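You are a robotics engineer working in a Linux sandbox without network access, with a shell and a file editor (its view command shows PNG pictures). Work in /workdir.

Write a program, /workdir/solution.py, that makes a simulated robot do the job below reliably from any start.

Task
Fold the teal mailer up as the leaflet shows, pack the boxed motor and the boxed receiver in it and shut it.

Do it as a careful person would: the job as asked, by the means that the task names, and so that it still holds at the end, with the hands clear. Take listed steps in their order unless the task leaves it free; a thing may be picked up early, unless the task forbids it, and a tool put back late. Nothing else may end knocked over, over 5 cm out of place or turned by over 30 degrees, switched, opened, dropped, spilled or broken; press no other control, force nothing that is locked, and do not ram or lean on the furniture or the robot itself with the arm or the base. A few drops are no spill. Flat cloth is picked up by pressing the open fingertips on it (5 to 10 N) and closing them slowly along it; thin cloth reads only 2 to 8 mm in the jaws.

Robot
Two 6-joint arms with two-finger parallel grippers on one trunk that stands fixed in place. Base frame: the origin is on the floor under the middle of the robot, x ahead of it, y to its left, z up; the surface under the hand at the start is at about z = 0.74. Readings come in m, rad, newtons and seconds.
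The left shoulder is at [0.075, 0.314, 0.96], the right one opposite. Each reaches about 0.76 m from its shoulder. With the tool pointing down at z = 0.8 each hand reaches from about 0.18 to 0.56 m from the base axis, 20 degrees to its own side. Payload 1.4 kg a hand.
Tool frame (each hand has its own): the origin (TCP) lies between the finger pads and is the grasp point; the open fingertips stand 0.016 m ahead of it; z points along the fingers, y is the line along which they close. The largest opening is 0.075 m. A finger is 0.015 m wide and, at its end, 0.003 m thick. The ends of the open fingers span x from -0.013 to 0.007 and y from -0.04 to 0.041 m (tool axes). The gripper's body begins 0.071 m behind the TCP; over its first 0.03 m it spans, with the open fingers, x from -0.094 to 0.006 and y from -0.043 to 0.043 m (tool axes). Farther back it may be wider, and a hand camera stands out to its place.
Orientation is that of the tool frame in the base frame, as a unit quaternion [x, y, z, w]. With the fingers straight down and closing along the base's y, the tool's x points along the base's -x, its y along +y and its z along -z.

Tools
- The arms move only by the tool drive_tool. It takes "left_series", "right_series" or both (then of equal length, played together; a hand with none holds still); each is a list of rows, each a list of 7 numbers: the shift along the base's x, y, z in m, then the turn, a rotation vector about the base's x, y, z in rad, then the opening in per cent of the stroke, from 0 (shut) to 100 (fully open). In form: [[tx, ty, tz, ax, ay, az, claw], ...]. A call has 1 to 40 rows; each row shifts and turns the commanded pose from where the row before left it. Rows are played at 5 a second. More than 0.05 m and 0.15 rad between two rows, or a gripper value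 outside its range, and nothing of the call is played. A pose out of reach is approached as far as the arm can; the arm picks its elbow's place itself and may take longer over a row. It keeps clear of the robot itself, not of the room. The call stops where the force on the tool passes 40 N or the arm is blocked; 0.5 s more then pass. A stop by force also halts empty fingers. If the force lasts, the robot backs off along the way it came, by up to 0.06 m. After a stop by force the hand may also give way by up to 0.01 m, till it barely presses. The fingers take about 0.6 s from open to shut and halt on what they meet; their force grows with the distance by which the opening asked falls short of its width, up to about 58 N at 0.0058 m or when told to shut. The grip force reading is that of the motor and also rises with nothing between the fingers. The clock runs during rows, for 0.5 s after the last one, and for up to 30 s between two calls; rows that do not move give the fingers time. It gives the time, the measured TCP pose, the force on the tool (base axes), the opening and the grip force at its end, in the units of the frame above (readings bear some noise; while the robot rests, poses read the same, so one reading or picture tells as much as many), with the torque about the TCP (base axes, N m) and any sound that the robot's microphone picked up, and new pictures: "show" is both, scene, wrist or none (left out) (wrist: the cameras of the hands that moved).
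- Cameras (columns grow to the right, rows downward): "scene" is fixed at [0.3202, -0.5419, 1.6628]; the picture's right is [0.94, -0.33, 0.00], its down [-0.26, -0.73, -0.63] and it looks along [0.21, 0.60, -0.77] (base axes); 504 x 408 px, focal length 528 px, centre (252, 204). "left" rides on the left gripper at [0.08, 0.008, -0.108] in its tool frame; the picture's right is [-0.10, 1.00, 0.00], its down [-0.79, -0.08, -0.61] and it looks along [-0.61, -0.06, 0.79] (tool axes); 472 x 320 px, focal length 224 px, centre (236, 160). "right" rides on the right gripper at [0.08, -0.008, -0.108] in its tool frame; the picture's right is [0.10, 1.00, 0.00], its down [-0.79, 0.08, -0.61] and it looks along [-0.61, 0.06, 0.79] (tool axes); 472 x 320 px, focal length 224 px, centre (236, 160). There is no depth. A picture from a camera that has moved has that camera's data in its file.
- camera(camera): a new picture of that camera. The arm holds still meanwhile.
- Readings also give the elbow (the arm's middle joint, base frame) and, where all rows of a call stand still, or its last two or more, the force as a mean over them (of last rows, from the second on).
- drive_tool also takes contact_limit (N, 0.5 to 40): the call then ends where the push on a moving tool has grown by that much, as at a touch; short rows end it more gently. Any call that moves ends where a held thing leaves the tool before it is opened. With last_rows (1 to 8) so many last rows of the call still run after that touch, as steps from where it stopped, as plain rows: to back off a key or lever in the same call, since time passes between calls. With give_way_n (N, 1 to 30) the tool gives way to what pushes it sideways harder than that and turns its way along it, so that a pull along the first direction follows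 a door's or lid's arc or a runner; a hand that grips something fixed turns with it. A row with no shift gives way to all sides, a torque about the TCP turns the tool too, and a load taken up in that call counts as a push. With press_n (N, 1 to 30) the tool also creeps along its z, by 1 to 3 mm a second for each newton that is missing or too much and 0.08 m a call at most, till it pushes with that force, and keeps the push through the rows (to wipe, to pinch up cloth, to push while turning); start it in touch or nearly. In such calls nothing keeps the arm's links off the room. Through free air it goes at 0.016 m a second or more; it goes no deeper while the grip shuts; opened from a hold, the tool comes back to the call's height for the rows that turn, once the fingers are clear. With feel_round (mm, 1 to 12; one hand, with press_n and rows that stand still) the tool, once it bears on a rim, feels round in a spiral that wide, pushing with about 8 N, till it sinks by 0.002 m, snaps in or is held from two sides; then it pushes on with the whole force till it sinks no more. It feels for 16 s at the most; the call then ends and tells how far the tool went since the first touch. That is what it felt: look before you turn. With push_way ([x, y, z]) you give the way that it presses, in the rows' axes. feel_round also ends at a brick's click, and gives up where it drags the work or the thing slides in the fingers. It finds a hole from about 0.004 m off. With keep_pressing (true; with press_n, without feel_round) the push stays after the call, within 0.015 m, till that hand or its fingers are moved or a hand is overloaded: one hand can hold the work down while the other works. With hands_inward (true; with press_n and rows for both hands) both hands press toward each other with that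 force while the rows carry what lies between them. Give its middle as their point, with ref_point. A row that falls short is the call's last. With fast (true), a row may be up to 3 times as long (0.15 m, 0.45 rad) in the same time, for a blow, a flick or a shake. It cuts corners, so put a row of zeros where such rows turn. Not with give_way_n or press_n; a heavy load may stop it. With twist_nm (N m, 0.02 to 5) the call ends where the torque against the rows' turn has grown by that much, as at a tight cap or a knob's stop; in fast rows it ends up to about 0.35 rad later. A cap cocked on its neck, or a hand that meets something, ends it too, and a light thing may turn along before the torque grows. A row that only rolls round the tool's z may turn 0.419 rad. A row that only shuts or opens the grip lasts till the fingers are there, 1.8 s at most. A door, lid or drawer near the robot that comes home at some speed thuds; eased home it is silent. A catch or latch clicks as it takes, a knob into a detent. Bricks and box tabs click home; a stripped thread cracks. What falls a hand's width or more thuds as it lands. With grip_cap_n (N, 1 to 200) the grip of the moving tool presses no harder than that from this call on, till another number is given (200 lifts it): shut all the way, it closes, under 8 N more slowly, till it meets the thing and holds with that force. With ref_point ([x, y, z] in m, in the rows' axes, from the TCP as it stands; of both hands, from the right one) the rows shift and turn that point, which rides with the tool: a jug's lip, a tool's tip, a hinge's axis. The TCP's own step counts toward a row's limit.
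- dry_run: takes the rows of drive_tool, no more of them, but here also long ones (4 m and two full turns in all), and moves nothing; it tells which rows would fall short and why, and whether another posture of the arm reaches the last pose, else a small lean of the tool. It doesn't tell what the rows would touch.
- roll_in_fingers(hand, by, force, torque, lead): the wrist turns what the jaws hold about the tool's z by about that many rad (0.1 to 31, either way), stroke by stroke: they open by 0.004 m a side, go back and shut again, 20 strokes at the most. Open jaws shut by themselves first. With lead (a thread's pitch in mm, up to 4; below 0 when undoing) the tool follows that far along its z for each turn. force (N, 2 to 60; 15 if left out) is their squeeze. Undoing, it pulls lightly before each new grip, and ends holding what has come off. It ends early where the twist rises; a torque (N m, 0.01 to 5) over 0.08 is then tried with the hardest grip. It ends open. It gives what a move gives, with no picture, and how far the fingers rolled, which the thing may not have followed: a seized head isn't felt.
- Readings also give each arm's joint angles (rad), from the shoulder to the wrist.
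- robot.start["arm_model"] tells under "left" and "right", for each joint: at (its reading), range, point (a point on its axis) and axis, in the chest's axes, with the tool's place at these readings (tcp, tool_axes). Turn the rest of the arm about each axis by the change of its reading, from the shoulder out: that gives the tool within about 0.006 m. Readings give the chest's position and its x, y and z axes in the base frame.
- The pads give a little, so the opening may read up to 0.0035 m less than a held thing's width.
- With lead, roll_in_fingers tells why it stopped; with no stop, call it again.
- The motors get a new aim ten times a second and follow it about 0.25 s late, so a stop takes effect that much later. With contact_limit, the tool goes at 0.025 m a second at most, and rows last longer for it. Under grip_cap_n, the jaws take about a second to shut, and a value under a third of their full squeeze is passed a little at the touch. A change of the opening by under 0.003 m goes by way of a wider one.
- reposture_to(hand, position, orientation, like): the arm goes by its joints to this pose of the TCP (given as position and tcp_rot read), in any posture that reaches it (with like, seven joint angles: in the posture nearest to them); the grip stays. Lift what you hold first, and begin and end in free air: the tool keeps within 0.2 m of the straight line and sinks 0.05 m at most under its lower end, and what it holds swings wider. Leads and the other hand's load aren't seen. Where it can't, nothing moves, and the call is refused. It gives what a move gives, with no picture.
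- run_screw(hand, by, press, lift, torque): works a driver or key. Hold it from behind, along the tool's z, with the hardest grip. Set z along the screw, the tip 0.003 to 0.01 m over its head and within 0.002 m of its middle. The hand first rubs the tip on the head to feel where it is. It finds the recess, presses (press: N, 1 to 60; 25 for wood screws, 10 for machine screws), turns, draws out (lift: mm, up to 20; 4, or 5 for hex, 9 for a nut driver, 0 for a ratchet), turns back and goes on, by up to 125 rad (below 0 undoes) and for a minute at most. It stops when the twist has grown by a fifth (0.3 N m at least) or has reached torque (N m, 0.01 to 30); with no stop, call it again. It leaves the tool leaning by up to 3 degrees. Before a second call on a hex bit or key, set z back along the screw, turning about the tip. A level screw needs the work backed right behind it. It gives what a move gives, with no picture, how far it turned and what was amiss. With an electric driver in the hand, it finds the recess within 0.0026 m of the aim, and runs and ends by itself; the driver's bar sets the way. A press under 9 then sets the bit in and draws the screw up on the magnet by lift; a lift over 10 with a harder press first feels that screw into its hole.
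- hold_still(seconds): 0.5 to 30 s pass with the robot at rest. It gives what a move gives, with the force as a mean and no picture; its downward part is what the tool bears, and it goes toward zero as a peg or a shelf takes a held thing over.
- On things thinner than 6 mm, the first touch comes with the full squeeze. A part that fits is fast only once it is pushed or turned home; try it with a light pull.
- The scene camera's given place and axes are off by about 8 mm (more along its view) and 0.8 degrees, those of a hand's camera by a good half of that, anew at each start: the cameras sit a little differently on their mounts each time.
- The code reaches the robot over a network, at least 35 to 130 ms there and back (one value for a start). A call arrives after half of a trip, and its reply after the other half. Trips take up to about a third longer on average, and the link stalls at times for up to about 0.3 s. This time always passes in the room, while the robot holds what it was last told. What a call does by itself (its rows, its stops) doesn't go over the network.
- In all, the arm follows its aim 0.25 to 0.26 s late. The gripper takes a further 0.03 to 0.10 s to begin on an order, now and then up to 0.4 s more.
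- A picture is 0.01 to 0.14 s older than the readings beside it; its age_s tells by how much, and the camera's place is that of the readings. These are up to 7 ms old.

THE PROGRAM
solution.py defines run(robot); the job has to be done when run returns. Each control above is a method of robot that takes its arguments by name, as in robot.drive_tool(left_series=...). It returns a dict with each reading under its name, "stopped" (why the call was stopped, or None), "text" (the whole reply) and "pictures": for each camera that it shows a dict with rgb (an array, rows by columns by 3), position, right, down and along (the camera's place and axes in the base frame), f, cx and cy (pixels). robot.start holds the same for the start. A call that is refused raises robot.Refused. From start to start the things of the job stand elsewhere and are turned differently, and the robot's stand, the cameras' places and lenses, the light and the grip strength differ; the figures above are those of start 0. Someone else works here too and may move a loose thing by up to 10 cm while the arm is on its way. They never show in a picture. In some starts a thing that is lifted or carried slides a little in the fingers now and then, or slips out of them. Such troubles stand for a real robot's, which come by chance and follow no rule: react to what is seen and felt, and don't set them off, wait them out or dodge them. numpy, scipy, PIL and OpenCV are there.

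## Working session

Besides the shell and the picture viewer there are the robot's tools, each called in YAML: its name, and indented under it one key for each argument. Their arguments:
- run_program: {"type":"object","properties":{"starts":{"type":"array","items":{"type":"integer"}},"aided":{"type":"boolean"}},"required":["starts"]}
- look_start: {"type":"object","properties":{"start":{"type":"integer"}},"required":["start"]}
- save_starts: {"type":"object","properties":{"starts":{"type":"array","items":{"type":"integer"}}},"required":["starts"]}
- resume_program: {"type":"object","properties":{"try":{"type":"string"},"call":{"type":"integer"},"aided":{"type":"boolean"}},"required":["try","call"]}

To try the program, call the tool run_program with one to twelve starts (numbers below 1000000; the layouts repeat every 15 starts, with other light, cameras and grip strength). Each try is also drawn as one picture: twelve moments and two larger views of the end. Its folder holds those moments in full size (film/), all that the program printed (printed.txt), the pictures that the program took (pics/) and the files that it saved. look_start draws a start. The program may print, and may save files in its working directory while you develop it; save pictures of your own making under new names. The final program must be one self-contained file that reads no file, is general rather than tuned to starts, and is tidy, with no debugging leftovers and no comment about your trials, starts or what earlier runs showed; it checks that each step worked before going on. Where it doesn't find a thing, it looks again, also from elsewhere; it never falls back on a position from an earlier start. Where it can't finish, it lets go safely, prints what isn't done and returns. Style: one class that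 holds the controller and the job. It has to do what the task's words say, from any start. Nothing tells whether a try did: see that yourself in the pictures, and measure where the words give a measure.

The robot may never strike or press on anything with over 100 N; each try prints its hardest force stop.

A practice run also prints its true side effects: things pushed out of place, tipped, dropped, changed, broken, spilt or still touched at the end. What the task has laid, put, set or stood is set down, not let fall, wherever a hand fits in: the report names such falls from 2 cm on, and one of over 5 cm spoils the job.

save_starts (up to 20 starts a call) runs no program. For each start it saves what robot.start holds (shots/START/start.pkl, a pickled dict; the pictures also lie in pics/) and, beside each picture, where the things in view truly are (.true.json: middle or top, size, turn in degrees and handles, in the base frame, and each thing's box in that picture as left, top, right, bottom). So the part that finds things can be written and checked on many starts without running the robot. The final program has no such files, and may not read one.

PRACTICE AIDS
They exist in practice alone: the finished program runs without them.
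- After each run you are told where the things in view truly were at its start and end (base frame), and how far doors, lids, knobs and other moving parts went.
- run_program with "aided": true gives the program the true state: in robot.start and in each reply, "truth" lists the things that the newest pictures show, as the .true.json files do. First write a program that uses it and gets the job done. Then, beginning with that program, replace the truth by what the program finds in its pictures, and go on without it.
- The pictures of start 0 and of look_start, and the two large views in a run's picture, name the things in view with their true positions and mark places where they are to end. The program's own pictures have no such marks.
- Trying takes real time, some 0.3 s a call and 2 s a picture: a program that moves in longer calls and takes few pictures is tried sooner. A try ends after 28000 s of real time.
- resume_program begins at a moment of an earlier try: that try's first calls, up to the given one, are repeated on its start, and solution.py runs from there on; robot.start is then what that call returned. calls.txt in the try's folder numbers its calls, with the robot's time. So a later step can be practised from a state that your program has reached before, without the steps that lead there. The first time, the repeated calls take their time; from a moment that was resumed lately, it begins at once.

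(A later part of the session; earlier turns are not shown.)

```bash
cd /workdir/src; cat 0_head.py 1_arm.py
```

```text
"""Fold a roll-end mailer, pack two boxed parts in it and shut it.

Lengths are in mm and forces in N. The mailer's frame has its origin under the middle of its
floor, x to the right-hand wall, y to the lid and z up. Moves are written for the right hand
(side +1) and mirrored for the left one (side -1). A tool pose is that of the fingertips.
"""
import re
from contextlib import suppress
from functools import partial
from types import SimpleNamespace

import cv2
import numpy as np
from scipy.ndimage import map_coordinates
from scipy.optimize import least_squares
from scipy.spatial.transform import Rotation

RIGHT, LEFT = 1, -1
HANDS = {RIGHT: 'right', LEFT: 'left'}
TABLE = 740.0
CARD = 3.0
TIP_AHEAD = 16.0
STROKE = 75.0
X, Y, Z = np.eye(3)
TCP = np.eye(4) - TIP_AHEAD * np.outer(np.eye(4)[2], np.eye(4)[3])
ROW_UNITS = np.array([1e3, 1e3, 1e3, 1, 1, 1])  # the robot takes rows to four decimals of m and rad

JOINTS = [0, 1, 3, 4, 5, 6]
STIFFNESS = np.array([80, 80, 80, 10, 10, 10]) * 1e3
FRICTION = np.array([4.5, 12, 9.5, 8, 7.5, 7]) * 1e-3
# Spread of the arm's errors: joint zeros, joint gains, sag, place of the base, camera mount.
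ERROR_SPREAD = np.r_[[.05] * 6, [.015] * 6, .003, .003, .015, .015, [4] * 3, [.005] * 3,
                     [5] * 3, [.01] * 3]
LINK_WEIGHTS = np.triu(np.tile([1.5, 1, .5, 1.2], (4, 1))) * 9.81e-3
TRUNK_FRONT, TRUNK_TOP = 159, 940
ELBOW_RANGE = (.36, 2.8)
USUAL_POSTURE = np.array([.4, .8, 1.3, .8, 1.57, 0])
EASY_JOINTS = np.array([[-1.2, -1.2, .3, -1.35, .4, -1.85], [2, 1.9, 2.6, 1.4, 2.7, 1.85]])
# One finger's cross-sections: distance behind the tip, least x, thickness.
FINGER = np.array([(0, -7, 2.5), (21, -26, 8), (33, -40, 13), (45, -60, 22), (54, -82, 28),
                   (63, -100, 28), (72, -100, 28)])
FINGER_EDGES = np.array([(x, sign * np.interp(behind, FINGER[:, 0], FINGER[:, 2]), -behind)
                         for behind in range(55) for sign in (1, -1)
                         for x in np.linspace(np.interp(behind, FINGER[:, 0], FINGER[:, 1]), 6, 5)])
TIP_CORNER = np.array([5.5, 1.3, 0])

# The flat blank. Each panel: parent, direction away from its crease, place of the crease, outline.
BLANK = {
    'floor': (None, None, 0, [(-83.2, -44.5), (83.2, -44.5), (83.2, 44.5), (-83.2, 44.5)]),
    'front': ('floor', -Y, 44.5, [(80, -44.5), (-80, -44.5), (-80, -100.1), (-10.7, -100.1),
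                                  (-7.6, -92.4), (0, -89.3), (7.6, -92.4), (10.7, -100.1),
                                  (80, -100.1)]),
    'back': ('floor', Y, 44.5, [(-80, 44.5), (80, 44.5), (80, 101.3), (-80, 101.3)]),
    'lid': ('back', Y, 101.3, [(-72, 101.3), (72, 101.3), (72, 187.1), (-72, 187.1)]),
    'tuck': ('lid', Y, 187.1, [(-66.4, 187.1), (66.4, 187.1), (66.4, 220), (61.8, 229.2),
                               (52, 237.5), (-52, 237.5), (-61.8, 229.2), (-66.4, 220)]),
}
for _s in HANDS:
    for _name, _parent, _crease, _outline in [
        ('front ear', 'front', 80, [(80, -98.3), (95, -97.1), (119, -82.6), (119, -52),
                                    (115, -47.5), (80, -47.5)]),
        ('back ear', 'back', 80, [(80, 47.5), (115, 47.5), (119, 52), (119, 82.6), (95, 97.1),
                                  (80, 98.3)]),
        ('wing', 'lid', 72, [(72, 105), (78, 105.5), (88, 109.2), (98, 115.2), (109.2, 127),
                             (118.8, 141), (118.8, 164), (72, 179.3)]),
        ('outer', 'floor', 83.2, [(83.2, -45.6), (140.2, -45.6), (140.2, 45.6), (83.2, 45.6)]),
        ('top', ('outer', _s), 140.2, [(140.2, -41.6), (147.1, -41.3), (147.1, 41.3),
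                                       (140.2, 41.6)]),
        ('inner', ('top', _s), 147.1, [(147.1, -41.3), (200, -38.7), (200, 38.7), (147.1, 41.3)]),
    ]:
        BLANK[_name, _s] = (_parent, _s * X, _crease, [(_s * x, y) for x, y in _outline[::_s]])
PANELS = list(BLANK)
CREASE_INSET = 1.2  # by so much a folded crease is rounded off
BLANK_MIDDLE = np.array([0, 45., 0])
# Pairs of nooks in the blank's outline (x, y, direction out of it); a fingertip in each holds the blank fast.
NOOKS = [[(side * x, y, 90 + side * (way - 90)) for x, y, way in pair] for side in HANDS
         for pair in [((122, -52, -45), (-122, 52, 135)), ((75, 184, 40), (-122, -52, 225)), ((75, 184, 40), (0, -96, -90))]]
NOOK_ATTITUDES = [(-5, 90, 0, 0), (-4, 90, 0, -8), (0, 90, 45, -3), (4, 90, 0, -16), (0, 90, 80, -3), (16, 90, 0, -30)]
# Strokes down a folded wall: opening, most squeeze, downward force.
TAB_STROKES = [(4, 4, 10), (4, 6, 14), (13, 200, 5), (12, 200, 5), (11, 200, 5), (10, 200, 5), (4, 9, 19)]
BOXES = {'motor': (46, 46, 20), 'receiver': (54, 36, 16)}
PACKING_PLACE = (422, 0)
GRIP_HEIGHT = 8.0
BOX_SQUEEZE = 25
# Where the hands pass low over the table: middle along y, and half sizes, in the mailer's frame.
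HAND_ZONES = [(-28, (320, 33)), (50, (255, 110)), (50, (200, 135))]
# Places (from the base, in the mailer's axes) and attitudes from which the whole mat is seen.
LOOKOUTS = [((200, 300, 200), (10, 30, 30)), ((330, 370, 220), (0, 0, 70)), ((230, 430, 200), (15, 0, 0))]
# Places in the mailer's frame, and attitudes, from which it is inspected.
INSPECTIONS = [((190, -20, 130), (30, 70, 20)), ((150, -80, 190), (20, 40, 20)), ((200, 10, 210), (15, 70, 50))]
LID_INSPECTIONS = [((150, 65, 150), (22, 85, 70))] + INSPECTIONS[::-1]
# Places over the blank's middle, and attitudes, from which the hand cameras are calibrated.
FIRST_VIEWS = [((120, -90, 130), (20, 40, 25)), ((110, -60, 80), (15, 50, 0)), ((150, -50, 70), (45, 80, 5)),
               ((130, -120, 80), (35, 15, 55)), ((130, -40, 60), (25, 45, 30))]
CLOSE_VIEWS = [((100, -90, 90), (10, 40, 20)), ((170, -50, 45), (45, 90, 0)), ((135, -130, 50), (40, 5, 75)),
               ((90, 0, 60), (55, 85, 5)), ((90, -70, 45), (25, 20, -20)), ((110, -30, 130), (35, 50, 30)),
               ((200, -60, 60), (15, 60, 10))]


class Failed(Exception):
    """A step did not work."""


def frame(rotation=np.eye(3), place=(0, 0, 0)):
    result = np.eye(4)
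    result[:3, :3], result[:3, 3] = rotation, place
    return result


def spin(vector):
    """Rotation matrix of a rotation vector."""
    return cv2.Rodrigues(np.asarray(vector, float))[0]


def turn(axis, degrees):
    return spin(np.asarray(axis) * np.radians(degrees))


def turn_between(start, end):
    """Rotation vector that takes one frame's axes to another's."""
    r = end[:3, :3] @ start[:3, :3].T
    half = np.array([r[2, 1] - r[1, 2], r[0, 2] - r[2, 0], r[1, 0] - r[0, 1]]) / 2
    sine = np.sqrt(half @ half) + 1e-12
    return half * np.arctan2(sine, (r.trace() - 1) / 2) / sine


def cross(a, b):
    return a[..., [1, 2, 0]] * b[..., [2, 0, 1]] - a[..., [2, 0, 1]] * b[..., [1, 2, 0]]


def hinge(axis, point, radians):
    rotation = spin(axis * radians)
    return frame(rotation, point - rotation @ point)


def carry(pose, points):
    return np.asarray(points, float) @ pose[:3, :3].T + pose[:3, 3]


def nudge(pose, twist):
    """A pose shifted by twist[:3] and turned about its own origin by twist[3:]."""
    return frame(spin(twist[3:]) @ pose[:3, :3], pose[:3, 3] + twist[:3])


def twist_between(start, end):
    return np.concatenate([end[:3, 3] - start[:3, 3], turn_between(start, end)])


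def attitude(tilt, heading, yaw, skew=0):
    """Axes of the right tool: its camera yawed from the front to the right, its tip tilted
    towards a heading (0 to the lid, 90 to the left), and a last turn about the closing line."""
    return (turn(turn(Z, heading) @ X, tilt) @ turn(Z, yaw + 90) @ np.diag([-1., 1, -1])
            @ turn(Y, skew))


def wrap(degrees, period=360):
    return (degrees + period / 2) % period - period / 2


class MailerJob:
    """The controller of both arms, the cameras' model of the mailer, and the job's steps."""

    def __init__(self, robot):
        self.robot = robot
        self.reading = robot.start
        self.hand_corners = np.vstack(self.hand_shape(STROKE))
        self.arms = {side: self.new_arm(side) for side in HANDS}
        self.scene_error = np.zeros(6)
        self.state = np.zeros(2 + len(PANELS))
        self.spread = np.diag(np.r_[400, 400, .01, [1e-6] * (len(PANELS) - 1)])
        self.sightings, self.blank_places, self.fingertips = [], [], {}
        self.clicked, self.locked, self.tries = False, set(), 0
        self.boxes, self.target, self.room_map = {}, (400, 0), None
        self.build_blank()

    # ---- The arms' geometry ----

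    def new_arm(self, side):
        model = self.reading['arm_model'][HANDS[side]]
        chest = np.array(self.reading['chest position']) * 1e3
        axes = np.array(model['axis'])[JOINTS]
        tool = frame(Rotation.from_matrix(np.array(model['tool_axes']).T).as_matrix(),
                     np.array(model['tcp']) * 1e3 + chest) @ frame(place=TIP_AHEAD * Z)
        arm = SimpleNamespace(
            side=side, name=HANDS[side], zero=np.array(model['at'])[JOINTS], tool=tool,
            limits=np.array(model['range'])[JOINTS], axes=axes / np.linalg.norm(axes, axis=1)[:, None],
            points=np.array(model['point'])[JOINTS] * 1e3 + chest, errors=np.zeros(len(ERROR_SPREAD)),
            local=np.zeros(6), way=np.zeros(6), force=np.zeros(3))
        arm.limits[2] = ELBOW_RANGE
        arm.screws = np.array([(hinge(axis, point, np.pi / 2) - hinge(axis, point, -np.pi / 2)) / 2
                               for axis, point in zip(arm.axes, arm.points)])
        arm.opening = min(STROKE, self.reading[arm.name + '_gripper_width'] * 1e3)
        self.read_arm(arm)
        arm.aim, arm.wanted = arm.read, arm.joints
        arm.goal = self.true_pose(arm, arm.joints)
        arm.mount = np.linalg.inv(arm.read) @ self.given_camera(self.reading['pictures'][arm.name])
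        return arm

    def read_arm(self, arm):
        reading = self.reading
        arm.read = frame(Rotation.from_quat(reading[arm.name + '_tcp_rot']).as_matrix(),
                         np.array(reading[arm.name + '_position']) * 1e3) @ frame(place=TIP_AHEAD * Z)
        arm.joints = self.solve(arm, arm.read, np.array(reading[arm.name + '_joint angles'])[JOINTS])[0]
        arm.width = reading[arm.name + '_gripper_width'] * 1e3

    @staticmethod
    def chain(arm, joints):
        """The ideal arm's tip pose, with a point on each joint's axis and those axes."""
        angles = (joints - arm.zero)[:, None, None]
        links = np.eye(4) + np.sin(angles) * arm.screws + (1 - np.cos(angles)) * (arm.screws @ arm.screws)
        for index in range(1, 6):
            links[index] = links[index - 1] @ links[index]
        points = (links[:, :3, :3] @ arm.points[..., None])[..., 0] + links[:, :3, 3]
        return links[5] @ arm.tool, points, (links[:, :3, :3] @ arm.axes[..., None])[..., 0]

    def levers(self, arm, joints):
        """How the tip moves with each joint."""
        pose, points, axes = self.chain(arm, joints)
        return cross(axes, pose[:3, 3] - points)

    def solve(self, arm, target, joints):
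        """The ideal arm's joint angles for a tip pose, and how far they fall short of it."""
        scale = np.r_[1, 1, 1, 200, 200, 200]
        for _ in range(50):
            pose, points, axes = self.chain(arm, joints)
            miss = twist_between(pose, target) * scale
            if np.linalg.norm(miss) < .01:
                break
            slope = np.hstack([cross(axes, pose[:3, 3] - points), 200 * axes]).T
            step = np.linalg.solve(slope.T @ slope + 10 * np.eye(6), slope.T @ miss)
            joints = joints + step * min(1, .4 / np.abs(step).max())
        return joints, np.linalg.norm(miss)

    def joint_errors(self, arm, joints, errors):
        """By how much the joints truly stand off their readings."""
        pose, points, axes = self.chain(arm, joints)
        middles = np.vstack([(points[1:4] + points[2:5]) / 2, carry(pose, (-35, 0, -130))])
        levers = np.einsum('jk,jki->ji', LINK_WEIGHTS, middles - points[1:5, None])
        result = errors[:6] + errors[6:12] * (joints - USUAL_POSTURE)
        result[1:5] += errors[12:16] * cross(levers, axes[1:5])[:, 2]
        return result

    @staticmethod
    def base_error(errors):
        middle = frame(place=(400, 0, TABLE))
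        return nudge(middle, errors[16:22]) @ np.linalg.inv(middle)

    def true_pose(self, arm, joints, errors=None):
        errors = arm.errors if errors is None else errors
        pose = self.chain(arm, joints + self.joint_errors(arm, joints, errors))[0]
        return nudge(self.base_error(errors) @ pose, arm.local)

    def joints_for(self, arm, pose, near):
        """The readings at which the tip truly has this pose."""
        ideal = np.linalg.inv(self.base_error(arm.errors)) @ nudge(pose, -arm.local)
        true, miss = self.solve(arm, ideal, near)
        joints = true - self.joint_errors(arm, true, arm.errors)
        joints = true - self.joint_errors(arm, joints, arm.errors)
        if miss > .5 or (joints < arm.limits[:, 0] + .03).any() or (joints > arm.limits[:, 1] - .03).any():
            MailerJob.unreach = ('UNREACH', arm.name, carry(np.linalg.inv(self.mailer()), pose[:3, 3]).round(), joints.round(2), round(miss))  #D
            raise Failed(f'the {arm.name} hand cannot reach its place')
        return joints

    def trunk_room(self, arm, joints):
        """How far a hand stays ahead of the robot's trunk."""
        corners = carry(self.chain(arm, joints)[0], self.hand_corners)
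        return (corners[:, 0] + np.maximum(corners[:, 2] - TRUNK_TOP, 0)).min() - TRUNK_FRONT

    def joints_near(self, arm, pose, near, lead):
        """The readings for a pose that leave room for a lead; at the end of its reach the tool leans a little."""
        def miss(joints):
            return np.r_[twist_between(self.true_pose(arm, joints), pose) * np.repeat((1, 20), 3),
                         min(0, self.trunk_room(arm, joints + lead) - 2)]

        bounds = arm.limits.T + ((.045,), (-.045,)) - (np.minimum(lead, 0), np.maximum(lead, 0))
        with suppress(Failed):
            joints = self.joints_for(arm, pose, near)
            if (bounds[0] < joints).all() and (joints < bounds[1]).all() and self.trunk_room(arm, joints + lead) > 2:
                return joints
        fit = least_squares(miss, np.clip(near, *bounds), bounds=bounds, ftol=1e-5)
        self.leaned = max(getattr(self, 'leaned', 0), np.linalg.norm(fit.fun) / 20)  #D
        self.require(np.linalg.norm(fit.fun) < 6, f'the {arm.name} hand cannot reach its place')
        return fit.x

    def tip(self, side):
        """Where the fingertips are, in the mailer's frame as the right hand would have it."""
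        arm = self.arms[side]
        place = self.true_pose(arm, arm.joints)[:3, 3]
        return carry(np.linalg.inv(self.mailer()), place) * (side, 1, 1)

    # ---- Motion ----

    def at(self, side, place, axes, opening=0, push=(0, 0, 0), origin=None):
        """A waypoint from its right-handed description in the mailer's (or another) frame."""
        origin = self.mailer() if origin is None else origin
        mirror = np.diag([side, 1., 1])
        pose = origin @ frame(mirror @ axes @ np.diag([1., side, 1]), mirror @ place)
        return SimpleNamespace(pose=pose, opening=opening, push=origin[:3, :3] @ mirror @ push)

    def plan(self, arm, waypoints, pace):
        """Rows through the waypoints that allow for the joints' friction and for the push."""
        steps, last = [], SimpleNamespace(pose=arm.goal, opening=arm.opening, push=arm.force)
        for number, point in enumerate(waypoints):
            twist = twist_between(last.pose, point.pose)
            length = max(np.linalg.norm(twist[:3]) / pace, np.linalg.norm(twist[3:]) / min(.12, pace / 150),
                         np.linalg.norm(point.push - last.push) / 3, 1)
            shares = np.linspace(0, 1, int(np.ceil(length - .01)) + 1)[1:]
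            if point is waypoints[-1] and np.linalg.norm(twist[:3]) / len(shares) > 8:
                shares = np.r_[shares[:-1], 1 - np.array([.4, .12, 0]) / len(shares)]
            steps += [(number, nudge(last.pose, twist * share), point.opening,
                       last.push + (point.push - last.push) * share) for share in shares]
            last = point
        after = SimpleNamespace(**vars(arm))
        rows, after.bound_for = [], []
        for number, pose, opening, push in steps:
            if pose[2, 3] < TABLE - 12:
                raise Failed('a move would go through the table')
            joints = self.joints_near(arm, pose, after.wanted, self.levers(arm, after.wanted) @ push / STIFFNESS)
            after.way = np.clip(after.way + (joints - after.wanted) / .002, -1, 1)
            lead = FRICTION * after.way + self.levers(arm, joints) @ push / STIFFNESS
            aim = self.chain(arm, joints + lead)[0]
            after.rows = getattr(after, 'rows', [])[:len(rows)] + [(joints, joints + lead, opening)]  #D
            tcp = after.aim @ TCP
            twist = twist_between(tcp, aim @ TCP)
            parts = int(max(np.linalg.norm(twist[:3]) / 49, np.linalg.norm(twist[3:]) / .148)) + 1
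            row = np.round(twist / ROW_UNITS / parts, 4)
            rows += [[*row, opening / STROKE * 100]] * parts
            after.bound_for += [number] * parts
            after.aim = nudge(tcp, row * ROW_UNITS * parts) @ np.linalg.inv(TCP)
            after.wanted, after.goal, after.opening, after.force = joints, pose, opening, push
        return rows, after

    def move(self, paths, pace=35, **options):
        """Take one or both hands through waypoints at `pace` mm a row."""
        plans = {side: self.plan(self.arms[side], path, pace) for side, path in paths.items()}
        count = max(len(rows) for rows, _ in plans.values())
        series = {}
        for side, (rows, after) in plans.items():
            rows += [[0] * 6 + rows[-1][6:]] * (count - len(rows))
            series[after.name + '_series'] = np.array(rows, float).tolist()
            vars(self.arms[side]).update(vars(after))
        for first in range(0, count, 40):
            self.reading = self.robot.drive_tool(
                **{name: rows[first:first + 40] for name, rows in series.items()}, **options)
            self.calls += 1  #D
            for arm in self.arms.values():
                self.read_arm(arm)
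            self.trace(paths)  #D
            self.clicked |= 'click' in self.reading['text']
            stopped = self.reading['stopped'] or ''
            if stopped or 'approached as far' in self.reading['text']:
                holding = {side: [SimpleNamespace(pose=arm.goal, opening=arm.opening, push=arm.force)]
                           for side, arm in self.arms.items() if arm.force.any()}
                for side in HANDS if stopped else paths:
                    self.start_afresh(self.arms[side])
                row = re.search(r'row (\d+)', self.reading['text'])
                if 'left the tool' not in stopped or not row:
                    raise Failed('an arm was stopped on its way')
                # Card that slips between the fingers ends a call too; the rest of the way still holds.
                done = first + int(row[1])
                rest = {side: path[self.arms[side].bound_for[:done][-1]:] for side, path in paths.items()}
                return self.move({**holding, **rest}, pace)

    def travel(self, paths):
        """Take free hands through waypoints, or as near to them as they get."""
        try:
            if paths:
                self.move(paths)
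        except Failed:
            for side in paths:
                self.resume_aim(side)

    def steer(self, paths, pace, limit, most):
        """Take hands to one waypoint after another, making up by `most` mm for how far they missed the last."""
        extra = {side: np.zeros(3) for side in paths}
        for points in zip(*paths.values()):
            self.move({side: [SimpleNamespace(**{**vars(point), 'pose': frame(place=extra[side]) @ point.pose})]
                       for side, point in zip(paths, points)}, pace)
            for side, point in zip(paths, points):
                arm = self.arms[side]
                miss = (point.pose - self.true_pose(arm, arm.joints))[:3, 3]
                self.log('  steer', side, miss @ self.mailer()[:3, :3], extra[side] @ self.mailer()[:3, :3], self.peek(side) if self.angle('tuck') > 20 and side == RIGHT else '')  #D
                self.require(np.linalg.norm(miss) < limit, 'a hand is held up')
                extra[side] = np.clip(extra[side] + .7 * miss, np.negative(most), most)

    def wait(self, seconds):
        self.robot.hold_still(seconds=seconds)
        self.calls += 1  #D

    def start_afresh(self, arm):
        """After a stop the robot aims at where the hand is."""
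        arm.aim, arm.wanted, arm.goal = arm.read, arm.joints, self.true_pose(arm, arm.joints)
        arm.way, arm.force = np.zeros(6), np.zeros(3)

    def resume_aim(self, side):
        """Tell the robot outright to aim at where a free hand is."""
        arm = self.arms[side]
        tcp = arm.read @ TCP
        with suppress(self.robot.Refused):
            self.calls += 1  #D
            self.reading = self.robot.reposture_to(
                hand=arm.name, position=(tcp[:3, 3] / 1e3).tolist(), like=self.reading[arm.name + '_joint angles'],
                orientation=Rotation.from_matrix(tcp[:3, :3]).as_quat().tolist())
            self.start_afresh(arm)
            self.read_arm(arm)

    def felt(self, side):
        """The force that the tip exerts, from how far the joints trail their aims (base axes)."""
        arm = self.arms[side]
        trail = self.solve(arm, arm.aim, arm.joints)[0] - arm.joints - FRICTION * arm.way
        return np.linalg.lstsq(self.levers(arm, arm.joints) / (STIFFNESS * FRICTION)[:, None],
                               trail / FRICTION, rcond=None)[0]

    def here(self, side, shift=(0, 0, 0), opening=None):
        """The hand's present goal as a waypoint, shifted along the base's axes."""
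        arm = self.arms[side]
        return SimpleNamespace(pose=frame(place=shift) @ arm.goal, push=np.zeros(3),
                               opening=arm.opening if opening is None else opening)
```

```bash
cd /workdir/src; cat 4_boxes.py 4_lay.py
```

```text
    # ---- Finding the boxes ----

    @staticmethod
    def box_colour(view, name):
        """An image that rises by about 1 from the surroundings to the box."""
        red, green, blue = np.moveaxis(view.rgb, 2, 0)
        if name == 'motor':
            orange = np.log((red + 15) ** 2 / (green + 15) / (blue + 15))
            return np.clip(2 * orange - 1.3, 0, 3) * np.clip((green - blue) / (green + blue + 20) / .05 + .5, 0, 1)
        return np.log(np.minimum(red, blue) + 20) / .25

    def box_scores(self, view, name, colour, places, slack):
        """How well a box at each x, y and yaw matches a view: 1 if its outline and its top show clearly."""
        half = np.array(BOXES[name]) / 2
        normals = np.repeat([X, Y, -X, -Y], 7, 0)
        rim = (normals + cross(Z, normals) * np.tile(np.linspace(-.85, .85, 7), 4)[:, None]) * half
        top = np.array([(x, y, 0) for x in np.linspace(-.6, .6, 7) for y in np.linspace(-.5, .5, 5)]) * half
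        axes = Rotation.from_rotvec(places[:, 2:] * Z).as_matrix().transpose(0, 2, 1)
        middles = np.c_[places[:, :2], np.full(len(places), TABLE + 2 * half[2])][:, None]
        rim, normals, top = rim @ axes + middles, normals @ axes, top @ axes + middles
        sight = rim - self.camera_of(view)[:3, 3]
        if name == 'motor':
            rim[..., 2] -= 2 * half[2] * (np.sum(sight * normals, 2) < 0)
        step = normals * (slack + 1.2 * np.linalg.norm(sight, axis=2, keepdims=True) / view.focal)
        inner, outer, top = (self.sample(colour, self.project(view, points), np.nan) for points in (rim - step, rim + step, top))
        sides = np.nan_to_num(np.clip(inner - outer, -1, 1)).reshape(-1, 4, 7).mean(2)
        if name == 'motor':
            top = top - np.median(np.nan_to_num(outer), 1)[:, None]
        else:
            top = 2 * (np.median(np.nan_to_num(inner), 1)[:, None] - top)
        top = np.clip(1.6 * np.nan_to_num(np.clip(top, -1, 1)).mean(1), 0, 1)
        return .5 * sides.mean(1) + .25 * np.sort(sides, 1)[:, :2].mean(1) + .25 * top

    def spot_box(self, view, name, middle, half):
        """The likeliest places of a box within `half` mm of a point, best first, with their scores."""
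        colour, cell = self.box_colour(view, name), 4
        plan = np.uint8(self.from_above(view, 10 * colour, middle, half + 40, cell, BOXES[name][2]))
        seen = self.from_above(view, 1 - view.hidden, middle, half + 40, cell, BOXES[name][2])
        odd = np.float32(plan) - cv2.medianBlur(plan, 25)
        odd = cv2.GaussianBlur(np.minimum(np.maximum(odd, -odd / 3), 15) * seen, (0, 0), 3.5)[10:-10, 10:-10]
        peaks = np.argwhere((odd == cv2.dilate(odd, np.ones((9, 9)))) & (odd > 2))
        colour[view.hidden > 0] = np.nan
        found = []
        for peak in sorted(peaks, key=lambda peak: -odd[tuple(peak)])[:40]:
            place = np.r_[middle[:2] + peak * cell - half, 0]
            for step, turns in ((5, range(0, 180, 15)), (1.5, range(-9, 10, 3)), (.5, range(-3, 4))):
                trials = place + np.stack(np.meshgrid(*[step * np.arange(-3, 4)] * 2, np.radians(turns)), -1).reshape(-1, 3)
                scores = self.box_scores(view, name, colour, trials, .8 + step / 2)
                place = trials[scores > scores.max() - .01].mean(0) if step < 1 else trials[np.argmax(scores)]
                if scores.max() < .2:
                    break
            found.append((scores.max(), place))
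        return sorted(found, key=lambda pair: -pair[0])

    def note_box(self, name, views, middle, half, least, bonus=0):
        """Keep the best place at which the views show a box, if clearly enough; the expected place has a bonus."""
        found = [(score + bonus * (np.linalg.norm(place[:2] - middle[:2]) < 12), place)
                 for view in views for score, place in self.spot_box(view, name, middle, half)]
        score, place = max(found, key=lambda pair: pair[0], default=(0, None))
        self.log_box(name, views, score, place)  #D
        if score > least:
            self.boxes[name] = place
        return score > least

    def survey(self, number):
        """Views of the whole mat from one of the lookouts."""
        place, angles = LOOKOUTS[number % len(LOOKOUTS)]
        origin = self.square_frame((0, 0))
        self.travel({side: [self.at(side, place, attitude(*angles), STROKE, origin=origin)] for side in HANDS})
        return [self.take(side) for side in (0, RIGHT, LEFT)]

    def find_box(self, name, views=None):
        """Look for a box all over the mat."""
        for number in range(2 * len(LOOKOUTS)):
            views = views or self.survey(number)
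            if self.note_box(name, views, np.array([470, 0]), 520, .75 if number < len(LOOKOUTS) else .55):
                return
            views = None
        raise Failed(f'the {name} is nowhere to be seen')

    # ---- Handling the boxes ----

    def box_grip(self, grip, place, rise=0, opening=0, down=0, back=0):
        """A waypoint with the fingertips about a box, or above it."""
        origin = self.mailer(np.r_[place[:2], place[2] + grip.quarter * np.pi / 2])
        return self.at(grip.side, (back + 4 * np.sin(np.radians(grip.skew)), 0, GRIP_HEIGHT + rise), attitude(0, 0, 90, grip.skew),
                       opening, -down * Z, origin)

    def strain(self, grip, place):
        """How awkward a grip is for its arm; infinite if it is out of reach or touches the mailer."""
        arm = self.arms[grip.side]
        try:
            joints = np.array([self.joints_for(arm, self.box_grip(grip, place, rise).pose, USUAL_POSTURE) for rise in (0, 90)])
        except Failed:
            return np.inf
        hand = carry(self.box_grip(grip, place).pose, self.hand_corners)
        local = carry(np.linalg.inv(self.mailer()), hand)
        crowded = self.angle('back') > 30 and (np.abs(local[:, :2] - (0, 25)) < (92, 88)).all(1).any()
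        if crowded or (joints < EASY_JOINTS[0]).any() or (joints > EASY_JOINTS[1]).any() or self.trunk_room(arm, joints[0]) < 0:
            return np.inf
        return np.sum((2 * (joints[0] - EASY_JOINTS.mean(0)) / np.ptp(EASY_JOINTS, axis=0)) ** 2)

    def box_grips(self, name, place, for_packing=False):
        """The ways to take hold of a box, easiest first."""
        side = RIGHT if place[1] < 0 else LEFT
        quarters = (0, 2) if for_packing and name == 'receiver' else range(4)
        grips = [SimpleNamespace(side=side, quarter=quarter, skew=skew) for quarter in quarters
                 for skew in ((-10, -20, -30) if for_packing else (0, -10, -20, -30, -40))]
        for grip in grips:
            grip.width = BOXES[name][1 - grip.quarter % 2]
            grip.cost = self.strain(grip, place) + abs(grip.skew + 10) / 40 + grip.width / 20
        return sorted((grip for grip in grips if grip.cost < np.inf), key=lambda grip: grip.cost)

    def approach_box(self, name):
        """Bring the nearer hand over a box, searching for the box anew if it is gone. Tells whether it got there."""
        for number in range(4):
            place = self.boxes[name]
            grips = self.box_grips(name, place)
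            if not grips:
                return False
            grip = grips[number * len(grips) // 4]
            self.travel({grip.side: [self.box_grip(grip, place, 110, STROKE, back=5 - grip.skew)]})
            if self.note_box(name, [self.take(grip.side)], place, 120, .65, .25):
                return bool(self.box_grips(name, self.boxes[name]))
            self.find_box(name)
        raise Failed(f'the {name} is not where it was seen')

    def pick_box(self, name, grip):
        """Lift a box off the table. Tells whether the hand holds it."""
        side, seen = grip.side, self.boxes[name]
        self.move({side: [self.box_grip(grip, seen, rise, STROKE) for rise in (90, 50)]})
        if not self.note_box(name, [self.take(side)], seen, 40, .6, .3):
            return False
        place = self.boxes[name]
        place[2] = seen[2] + wrap(place[2] - seen[2], np.pi / 2 if name == 'motor' else np.pi)
        if np.linalg.norm((place - seen) * (1, 1, 60)) > 22:
            return False
        self.move({side: [self.box_grip(grip, place, rise, STROKE) for rise in (25, 0)]}, 8)
        if self.tip(side)[2] < GRIP_HEIGHT + 6:
            self.move({side: [self.box_grip(grip, place)] * 7}, grip_cap_n=BOX_SQUEEZE)
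        if self.holds(grip):
            self.move({side: [self.box_grip(grip, place, 30)]}, 8)
        if not self.holds(grip):
            self.withdraw(side)
            return False
        return True

    def holds(self, grip):
        return abs(self.arms[grip.side].width - grip.width + 1) < 5

    def withdraw(self, side, opening=STROKE):
        """Open the fingers and lift them straight up."""
        self.move({side: [self.here(side, opening=opening)] * 4}, grip_cap_n=200)
        self.move({side: [self.here(side, 25 * Z)]}, 8)
        self.move({side: [self.here(side, 80 * Z)]})

    def set_box(self, grip, place, level=0):
        """Lower a held box until it rests, and let go. Tells whether it was held until then."""
        for rise, down, pace in ((12, 0, 10), (0, 3, 3)):
            if self.holds(grip):
                self.move({grip.side: [self.box_grip(grip, place, level + rise), self.box_grip(grip, place, level + rise, down=down)]}, pace)
                self.require(self.tip(grip.side)[2] < 50 or not self.holds(grip), 'the box rests on a wall')
        held = self.holds(grip)
        self.withdraw(grip.side, grip.width + 5 if held else 0)
        return held

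    def shift_box(self, name, grip, deliver):
        """Pick a box up and deliver it to a new place; if that fails, put it back."""
        if not self.pick_box(name, grip):
            return
        try:
            deliver()
        except Failed:
            if self.holds(grip):
                self.resume_aim(grip.side)
                self.move({grip.side: [self.here(grip.side, 40 * Z), self.box_grip(grip, self.boxes[name], 85)]}, 20)
                self.set_box(grip, self.boxes[name])
            raise

    def parking(self, name):
        """A grip on a box, and a place out of the way from which it can be packed."""
        place = self.boxes[name]
        grips = self.box_grips(name, place)
        outward = 1 if place[1] > 0 else -1
        spots = np.array([(x, outward * y) for x in range(440, 640, 10) for y in range(170, 400, 10)], float)
        costs = (np.linalg.norm(spots - (self.target[0] + 100, outward * 290), axis=1)
                 - 12 * self.merit(name, spots) + 12 * np.maximum(38 - self.room(spots), 0))
        for spot in spots[np.argsort(costs)[:20]]:
            for yaw in sorted(range(0, 360, 15), key=lambda yaw: abs(wrap(yaw + 15 * outward, 180))):
                goal = np.r_[spot, np.radians(yaw)]
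                for grip in grips:
                    if (abs(wrap(goal[2] - place[2], 2 * np.pi)) < 2 and self.strain(grip, goal) < np.inf
                            and self.box_grips(name, goal, for_packing=True)):
                        return grip, goal
        raise Failed(f'there is no place to put the {name} aside')

    def park_box(self, name):
        def deliver():
            self.move({grip.side: [self.box_grip(grip, goal, 30)]}, 20)
            if self.set_box(grip, goal):
                self.boxes[name] = goal

        grip, goal = self.parking(name)
        self.log('park', name, vars(grip), self.boxes[name], goal)  #D
        self.shift_box(name, grip, deliver)

    def clear_mat(self):
        """Put aside the boxes that lie in the way of the blank or of the hands."""
        for name in BOXES:
            enough = -6
            for _ in range(7):
                self.require(self.approach_box(name), f'the {name} is out of reach')
                if self.merit(name, self.boxes[name][None, :2])[0] > enough:
                    break
                self.park_box(name)
                enough = min(enough, self.merit(name, self.parking(name)[1][None, :2])[0] - 20)
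            else:
                raise Failed(f'the {name} could not be put aside')

    def in_mailer(self, name):
        """A box's x and y in the mailer's frame."""
        return carry(np.linalg.inv(self.mailer()), (*self.boxes[name][:2], TABLE))[:2]

    def depth_in_mailer(self, name):
        """By how many mm a box's middle lies within the mailer's walls."""
        return min((72, 42) - np.abs(self.in_mailer(name)))

    def stow_box(self, name, grip):
        """Carry the held box over the mailer and set it down in the half away from the other box."""
        def inside(x):
            return np.r_[carry(self.mailer(), (x, 1, 0))[:2], self.state[2]]

        other, = set(BOXES) - {name}
        side, square = grip.side, SimpleNamespace(**{**vars(grip), 'quarter': 0})
        slot = -34 if self.in_mailer(other)[0] > (0 if self.depth_in_mailer(other) > 0 else self.in_mailer(name)[0]) else 34
        self.move({side: [self.box_grip(grip, self.boxes[name], 70), self.box_grip(square, inside(side * 190), 85)]}, 20)
        if self.holds(grip):
            self.look(-side)
            self.move({side: [self.box_grip(square, inside(slot), 85)]}, 20)
        held = self.set_box(square, inside(slot), CARD)
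        self.move({side: [self.at(side, (side * slot - 25, 0, 115), attitude(0, 0, 90), STROKE)]})
        if held:
            self.boxes[name] = inside(slot)
        seen = self.note_box(name, [self.take(side)], inside(slot), 40, .55)
        self.stand_by(side)
        if not held and not seen:
            self.find_box(name)

    def pack_box(self, name):
        """Put a box in the mailer, or first where it can be gripped for that."""
        if not self.approach_box(name):
            if self.depth_in_mailer(name) < 0:
                self.inspect()
                self.slide_mailer((self.target[0], -140 * np.sign(self.boxes[name][1])))
            return
        grips = self.box_grips(name, self.boxes[name], for_packing=True)
        if not grips or abs(self.state[1]) > 70 and abs(self.boxes[name][1]) < 200:
            self.park_box(name)
        elif abs(self.state[1]) > 70:
            self.inspect()
            self.slide_mailer(self.target)
        else:
            self.log('pack', name, vars(grips[0]))  #D
            self.shift_box(name, grips[0], partial(self.stow_box, name, grips[0]))
            if self.depth_in_mailer(name) > 0:
                self.inspect()

    # ---- Laying things out ----

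    def find_blank(self, views=None):
        """Look for the flat blank all over the mat."""
        for number in range(2 * len(LOOKOUTS)):
            views = views or self.survey(number)
            start = self.search(views, np.r_[450, 0, 0, self.state[3:]], 280, range(0, 360, 6))
            for view in views:
                view.doubt = view.doubt * (3 if self.sightings else 10)
            fit = self.fit(views, start, np.diag(np.r_[100, 100, .01, [1e-6] * (len(PANELS) - 1)]), (16, 12, 8, 5, 3, 2, 1.2, .8))
            self.log('found', fit.state[:2], np.degrees(fit.state[2]), fit.share, fit.sought.sum(), self.peek())  #D
            if fit.share > .6:
                self.state[:3], self.spread[:3, :3] = fit.state[:3], np.diag([9, 9, 4e-4])
                self.spread[:3, 3:], self.spread[3:, :3] = 0, 0
                for arm in self.arms.values():
                    arm.goal = self.true_pose(arm, arm.wanted)
                return
            views = None
        raise Failed('the blank is nowhere to be seen')

    def map_mat(self, views):
        """Find how far the bare mat goes, and choose where on it the mailer is to be folded."""
        votes = 0
        for view in views:
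            near, farther = (cv2.dilate(self.silhouette(view, self.state), np.ones((size, size))) for size in (13, 35))
            red, _, blue = np.moveaxis(view.rgb, 2, 0)
            warmth, seen = (red - blue) / (red + blue + 10), (near == 0) & (view.hidden == 0)
            if (seen & (farther > 0)).sum() > 200:
                usual = np.median(warmth[seen & (farther > 0)])
                votes = votes + usual * self.from_above(view, np.where(warmth < .45 * usual, 1, -1) * seen, (500, 0), 500, 5, 0)
        foreign = np.uint8((votes > 0) & (np.arange(201) > 86)[:, None])
        foreign = cv2.morphologyEx(cv2.morphologyEx(foreign, cv2.MORPH_CLOSE, np.ones((3, 3))), cv2.MORPH_OPEN, np.ones((13, 13)))
        self.room_map = 5 * cv2.distanceTransform(1 - foreign, cv2.DIST_L2, 5)
        outline = np.c_[self.edge_points, np.zeros(len(self.edge_points))]
        self.target = next(((x, 0) for x in range(405, 350, -5) if self.room(carry(self.square_frame((x, 0)), outline)).min() > 12), (350, 0))
        self.log('target', self.target, 'room', self.room(np.array([[450, 0], [530, 230], [530, -230]])))  #D
        cv2.imwrite('room.png', np.uint8(np.dstack([foreign * 255, np.clip(votes * 300 + 128, 0, 255), np.clip(self.room_map, 0, 255)]))[::-1, ::-1])  #D

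    def room(self, points):
        """How far points on the mat are from its far and side ends and from the leaflet."""
        return self.sample(self.room_map, (points[:, 1::-1] + (500, 0)) / 5)

    def next_stroke(self, state):
        """The frame about the blank's middle, and where the next stroke is to take it: x, y and yaw."""
        now = np.r_[carry(self.mailer(state), BLANK_MIDDLE)[:2], state[2]]
        final = carry(self.square_frame(self.target), BLANK_MIDDLE)[:2]
        swing = wrap(-np.pi / 2 - state[2], 2 * np.pi)
        if abs(swing) > .45:
            places = final - np.outer(np.arange(0, 61, 5), (1, 0))
            final = places[np.argmax(np.minimum(self.room(places), 228))]
            cramped = self.room(now[None])[0] < 215 and np.linalg.norm(now[:2] - final) > 25
            swing = 0 if cramped else np.clip(swing, -1.05, 1.05)
        return now, np.r_[final, now[2] + swing]

    def state_about(self, middle):
        return np.r_[carry(self.mailer(middle), -BLANK_MIDDLE)[:2], middle[2], self.state[3:]]

    def merit(self, name, spots):
        """By how much a box at each spot would be in the way of the blank, the hands or other things (0 or below)."""
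        local = carry(np.linalg.inv(self.square_frame(self.target)), np.c_[spots, np.full(len(spots), TABLE)])
        gaps = [np.linalg.norm(np.maximum(np.abs(local[:, :2] - (0, y)) - half, 0), axis=1) - 30 for y, half in HAND_ZONES]
        gaps += [np.linalg.norm(spots - place[:2], axis=1) - 100 for other, place in self.boxes.items() if other != name]
        outline, state = np.c_[self.edge_points, np.zeros(len(self.edge_points))][::3], self.state
        for _ in range(6 if self.angle('back') < 30 else 0):
            for middle in np.linspace(*self.next_stroke(state), 8):
                state = self.state_about(middle)
                gaps.append(2 * np.linalg.norm(spots[:, None] - carry(self.mailer(state), outline)[:, :2], axis=2).min(1) - 90)
        return np.minimum(np.min(gaps, axis=0), 0)

    def in_nook(self, side, nook, axes, middle, gap=0, height=0):
        """A waypoint with the shut fingertips in a nook of the blank, whose middle is at x, y and yaw."""
        seat = carry(self.mailer(self.state_about(middle)), (*nook[:2], 0) + gap * turn(Z, nook[2]) @ X)
        return self.at(side, (height + self.ahead(axes, Z)) * Z, axes, origin=self.square_frame(seat))

    def choose_nooks(self, start, end):
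        """Each hand's nook and attitude for a stroke, so that the hands stay side by side."""
        def slant(pair):
            line = np.arctan2(pair[0][1] - pair[1][1], pair[0][0] - pair[1][0])
            return max(abs(wrap(line + middle[2] + np.pi / 2, 2 * np.pi)) for middle in (start, end))

        for pair in sorted((pair[::order] for pair in NOOKS for order in (1, -1)), key=slant)[:3]:
            holds = {side: (nook, axes) for side, nook in zip(HANDS, pair)
                     for axes in (attitude(*angles) for angles in NOOK_ATTITUDES[::-1])
                     if all(self.reachable(side, self.in_nook(side, nook, axes, middle, 18, height))
                            for middle in (start, end) for height in (0, 50))}
            if len(holds) == 2 and slant(pair) < 1.1:
                return holds
        return None

    def skim(self, paths):
        """Lead fingertips along the table, bearing on it just hard enough to stay down."""
        def tip(side):
            return self.true_pose(self.arms[side], self.arms[side].joints)[:3, 3]

        extra, table = {side: -1.2 * Z for side in paths}, {side: tip(side)[2] for side in paths}
        for points in zip(*paths.values()):
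            for side, point in zip(paths, points):
                point.pose[2, 3], point.push = table[side], point.push + extra[side]
            self.move({side: [point] for side, point in zip(paths, points)}, 5)
            for side, point in zip(paths, points):
                miss = point.pose[:3, 3] - tip(side)
                self.log('  skim', side, miss, extra[side], self.felt(side)) if self.verbose2 else 0  #D
                self.require(np.linalg.norm(miss) < 45, 'a hand is held up')
                table[side] += min(.15, -miss[2])
                relief = .25 * miss[2] - .2 if miss[2] < -.8 else .05 * max(0, np.linalg.norm(miss) - 4)
                extra[side] = np.clip(extra[side] + np.r_[.05 * miss[:2], relief], (-2.5, -2.5, -3.5), (2.5, 2.5, 1.5))

    def slide_blank(self):
        """Take the flat blank between both hands' fingertips and slide it a stroke towards the target."""
        def finger(side, share, gap, height=0, down=0, squeeze=0, drag=0):
            point, *others = (self.in_nook(hand, *holds[hand], start + (end - start) * (share + later), gap, height)
                              for hand, later in ((side, 0), (side, .01), (-side, 0)))
            way, across = ((other.pose - point.pose)[:3, 3] for other in others)
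            point.push = drag * way / (np.linalg.norm(way) + .1) + squeeze * across / np.linalg.norm(across) - down * Z
            return point

        def fingers(*steps):
            return {side: [finger(side, *step) for step in steps] for side in HANDS}

        start, goal = self.next_stroke(self.state)
        for part in ((1, 1, 1), (1, 1, .5), (1, 1, 0), (.5, .5, 0)):
            end = start + (goal - start) * part
            holds = self.choose_nooks(start, end)
            if holds:
                break
        self.require(holds, 'the blank is out of reach')
        self.log('stroke', start, end, [h[0] for h in holds.values()], np.array([np.degrees(np.arccos(-h[1][2, 2])) for h in holds.values()]))  #D
        self.move(fingers((0, 18, 50), (0, 18, 10)))
        self.move(fingers((0, 18, 0), (0, 18, 0, 3)), 4)
        count = 2 + int(np.linalg.norm((end - start) * (1, 1, 170)) / 13)
        self.skim(fingers(*[(0, gap, 0, 0, 1.2) for gap in (11, 5, 0, 0)],
                          *[(min(1, number / count), 0, 0, 0, .8, .9) for number in range(1, count + 3)]))
        self.move(fingers((1, 1, 0, .5), (1, 10, 3), (1, 16, 15)), 5)
        origin = self.square_frame(end)
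        self.move({side: [self.here(side, 35 * Z), self.at(side, (100, -70, 100), attitude(20, 40, 20), origin=origin)] for side in HANDS})
        self.state = self.state_about(end)
        self.find_blank([self.take(side) for side in HANDS])
        self.log('STROKE ERR', (self.next_stroke(self.state)[0] - end) * (1, 1, 57.3), 'of', (end - start) * (1, 1, 57.3))  #D

    def squareness(self):
        """By how many mm the blank lies within its tolerance of the target."""
        start, end = self.next_stroke(self.state)
        return 10 - max(170 * abs(end[2] - start[2]), np.linalg.norm(end[:2] - start[:2]))
```

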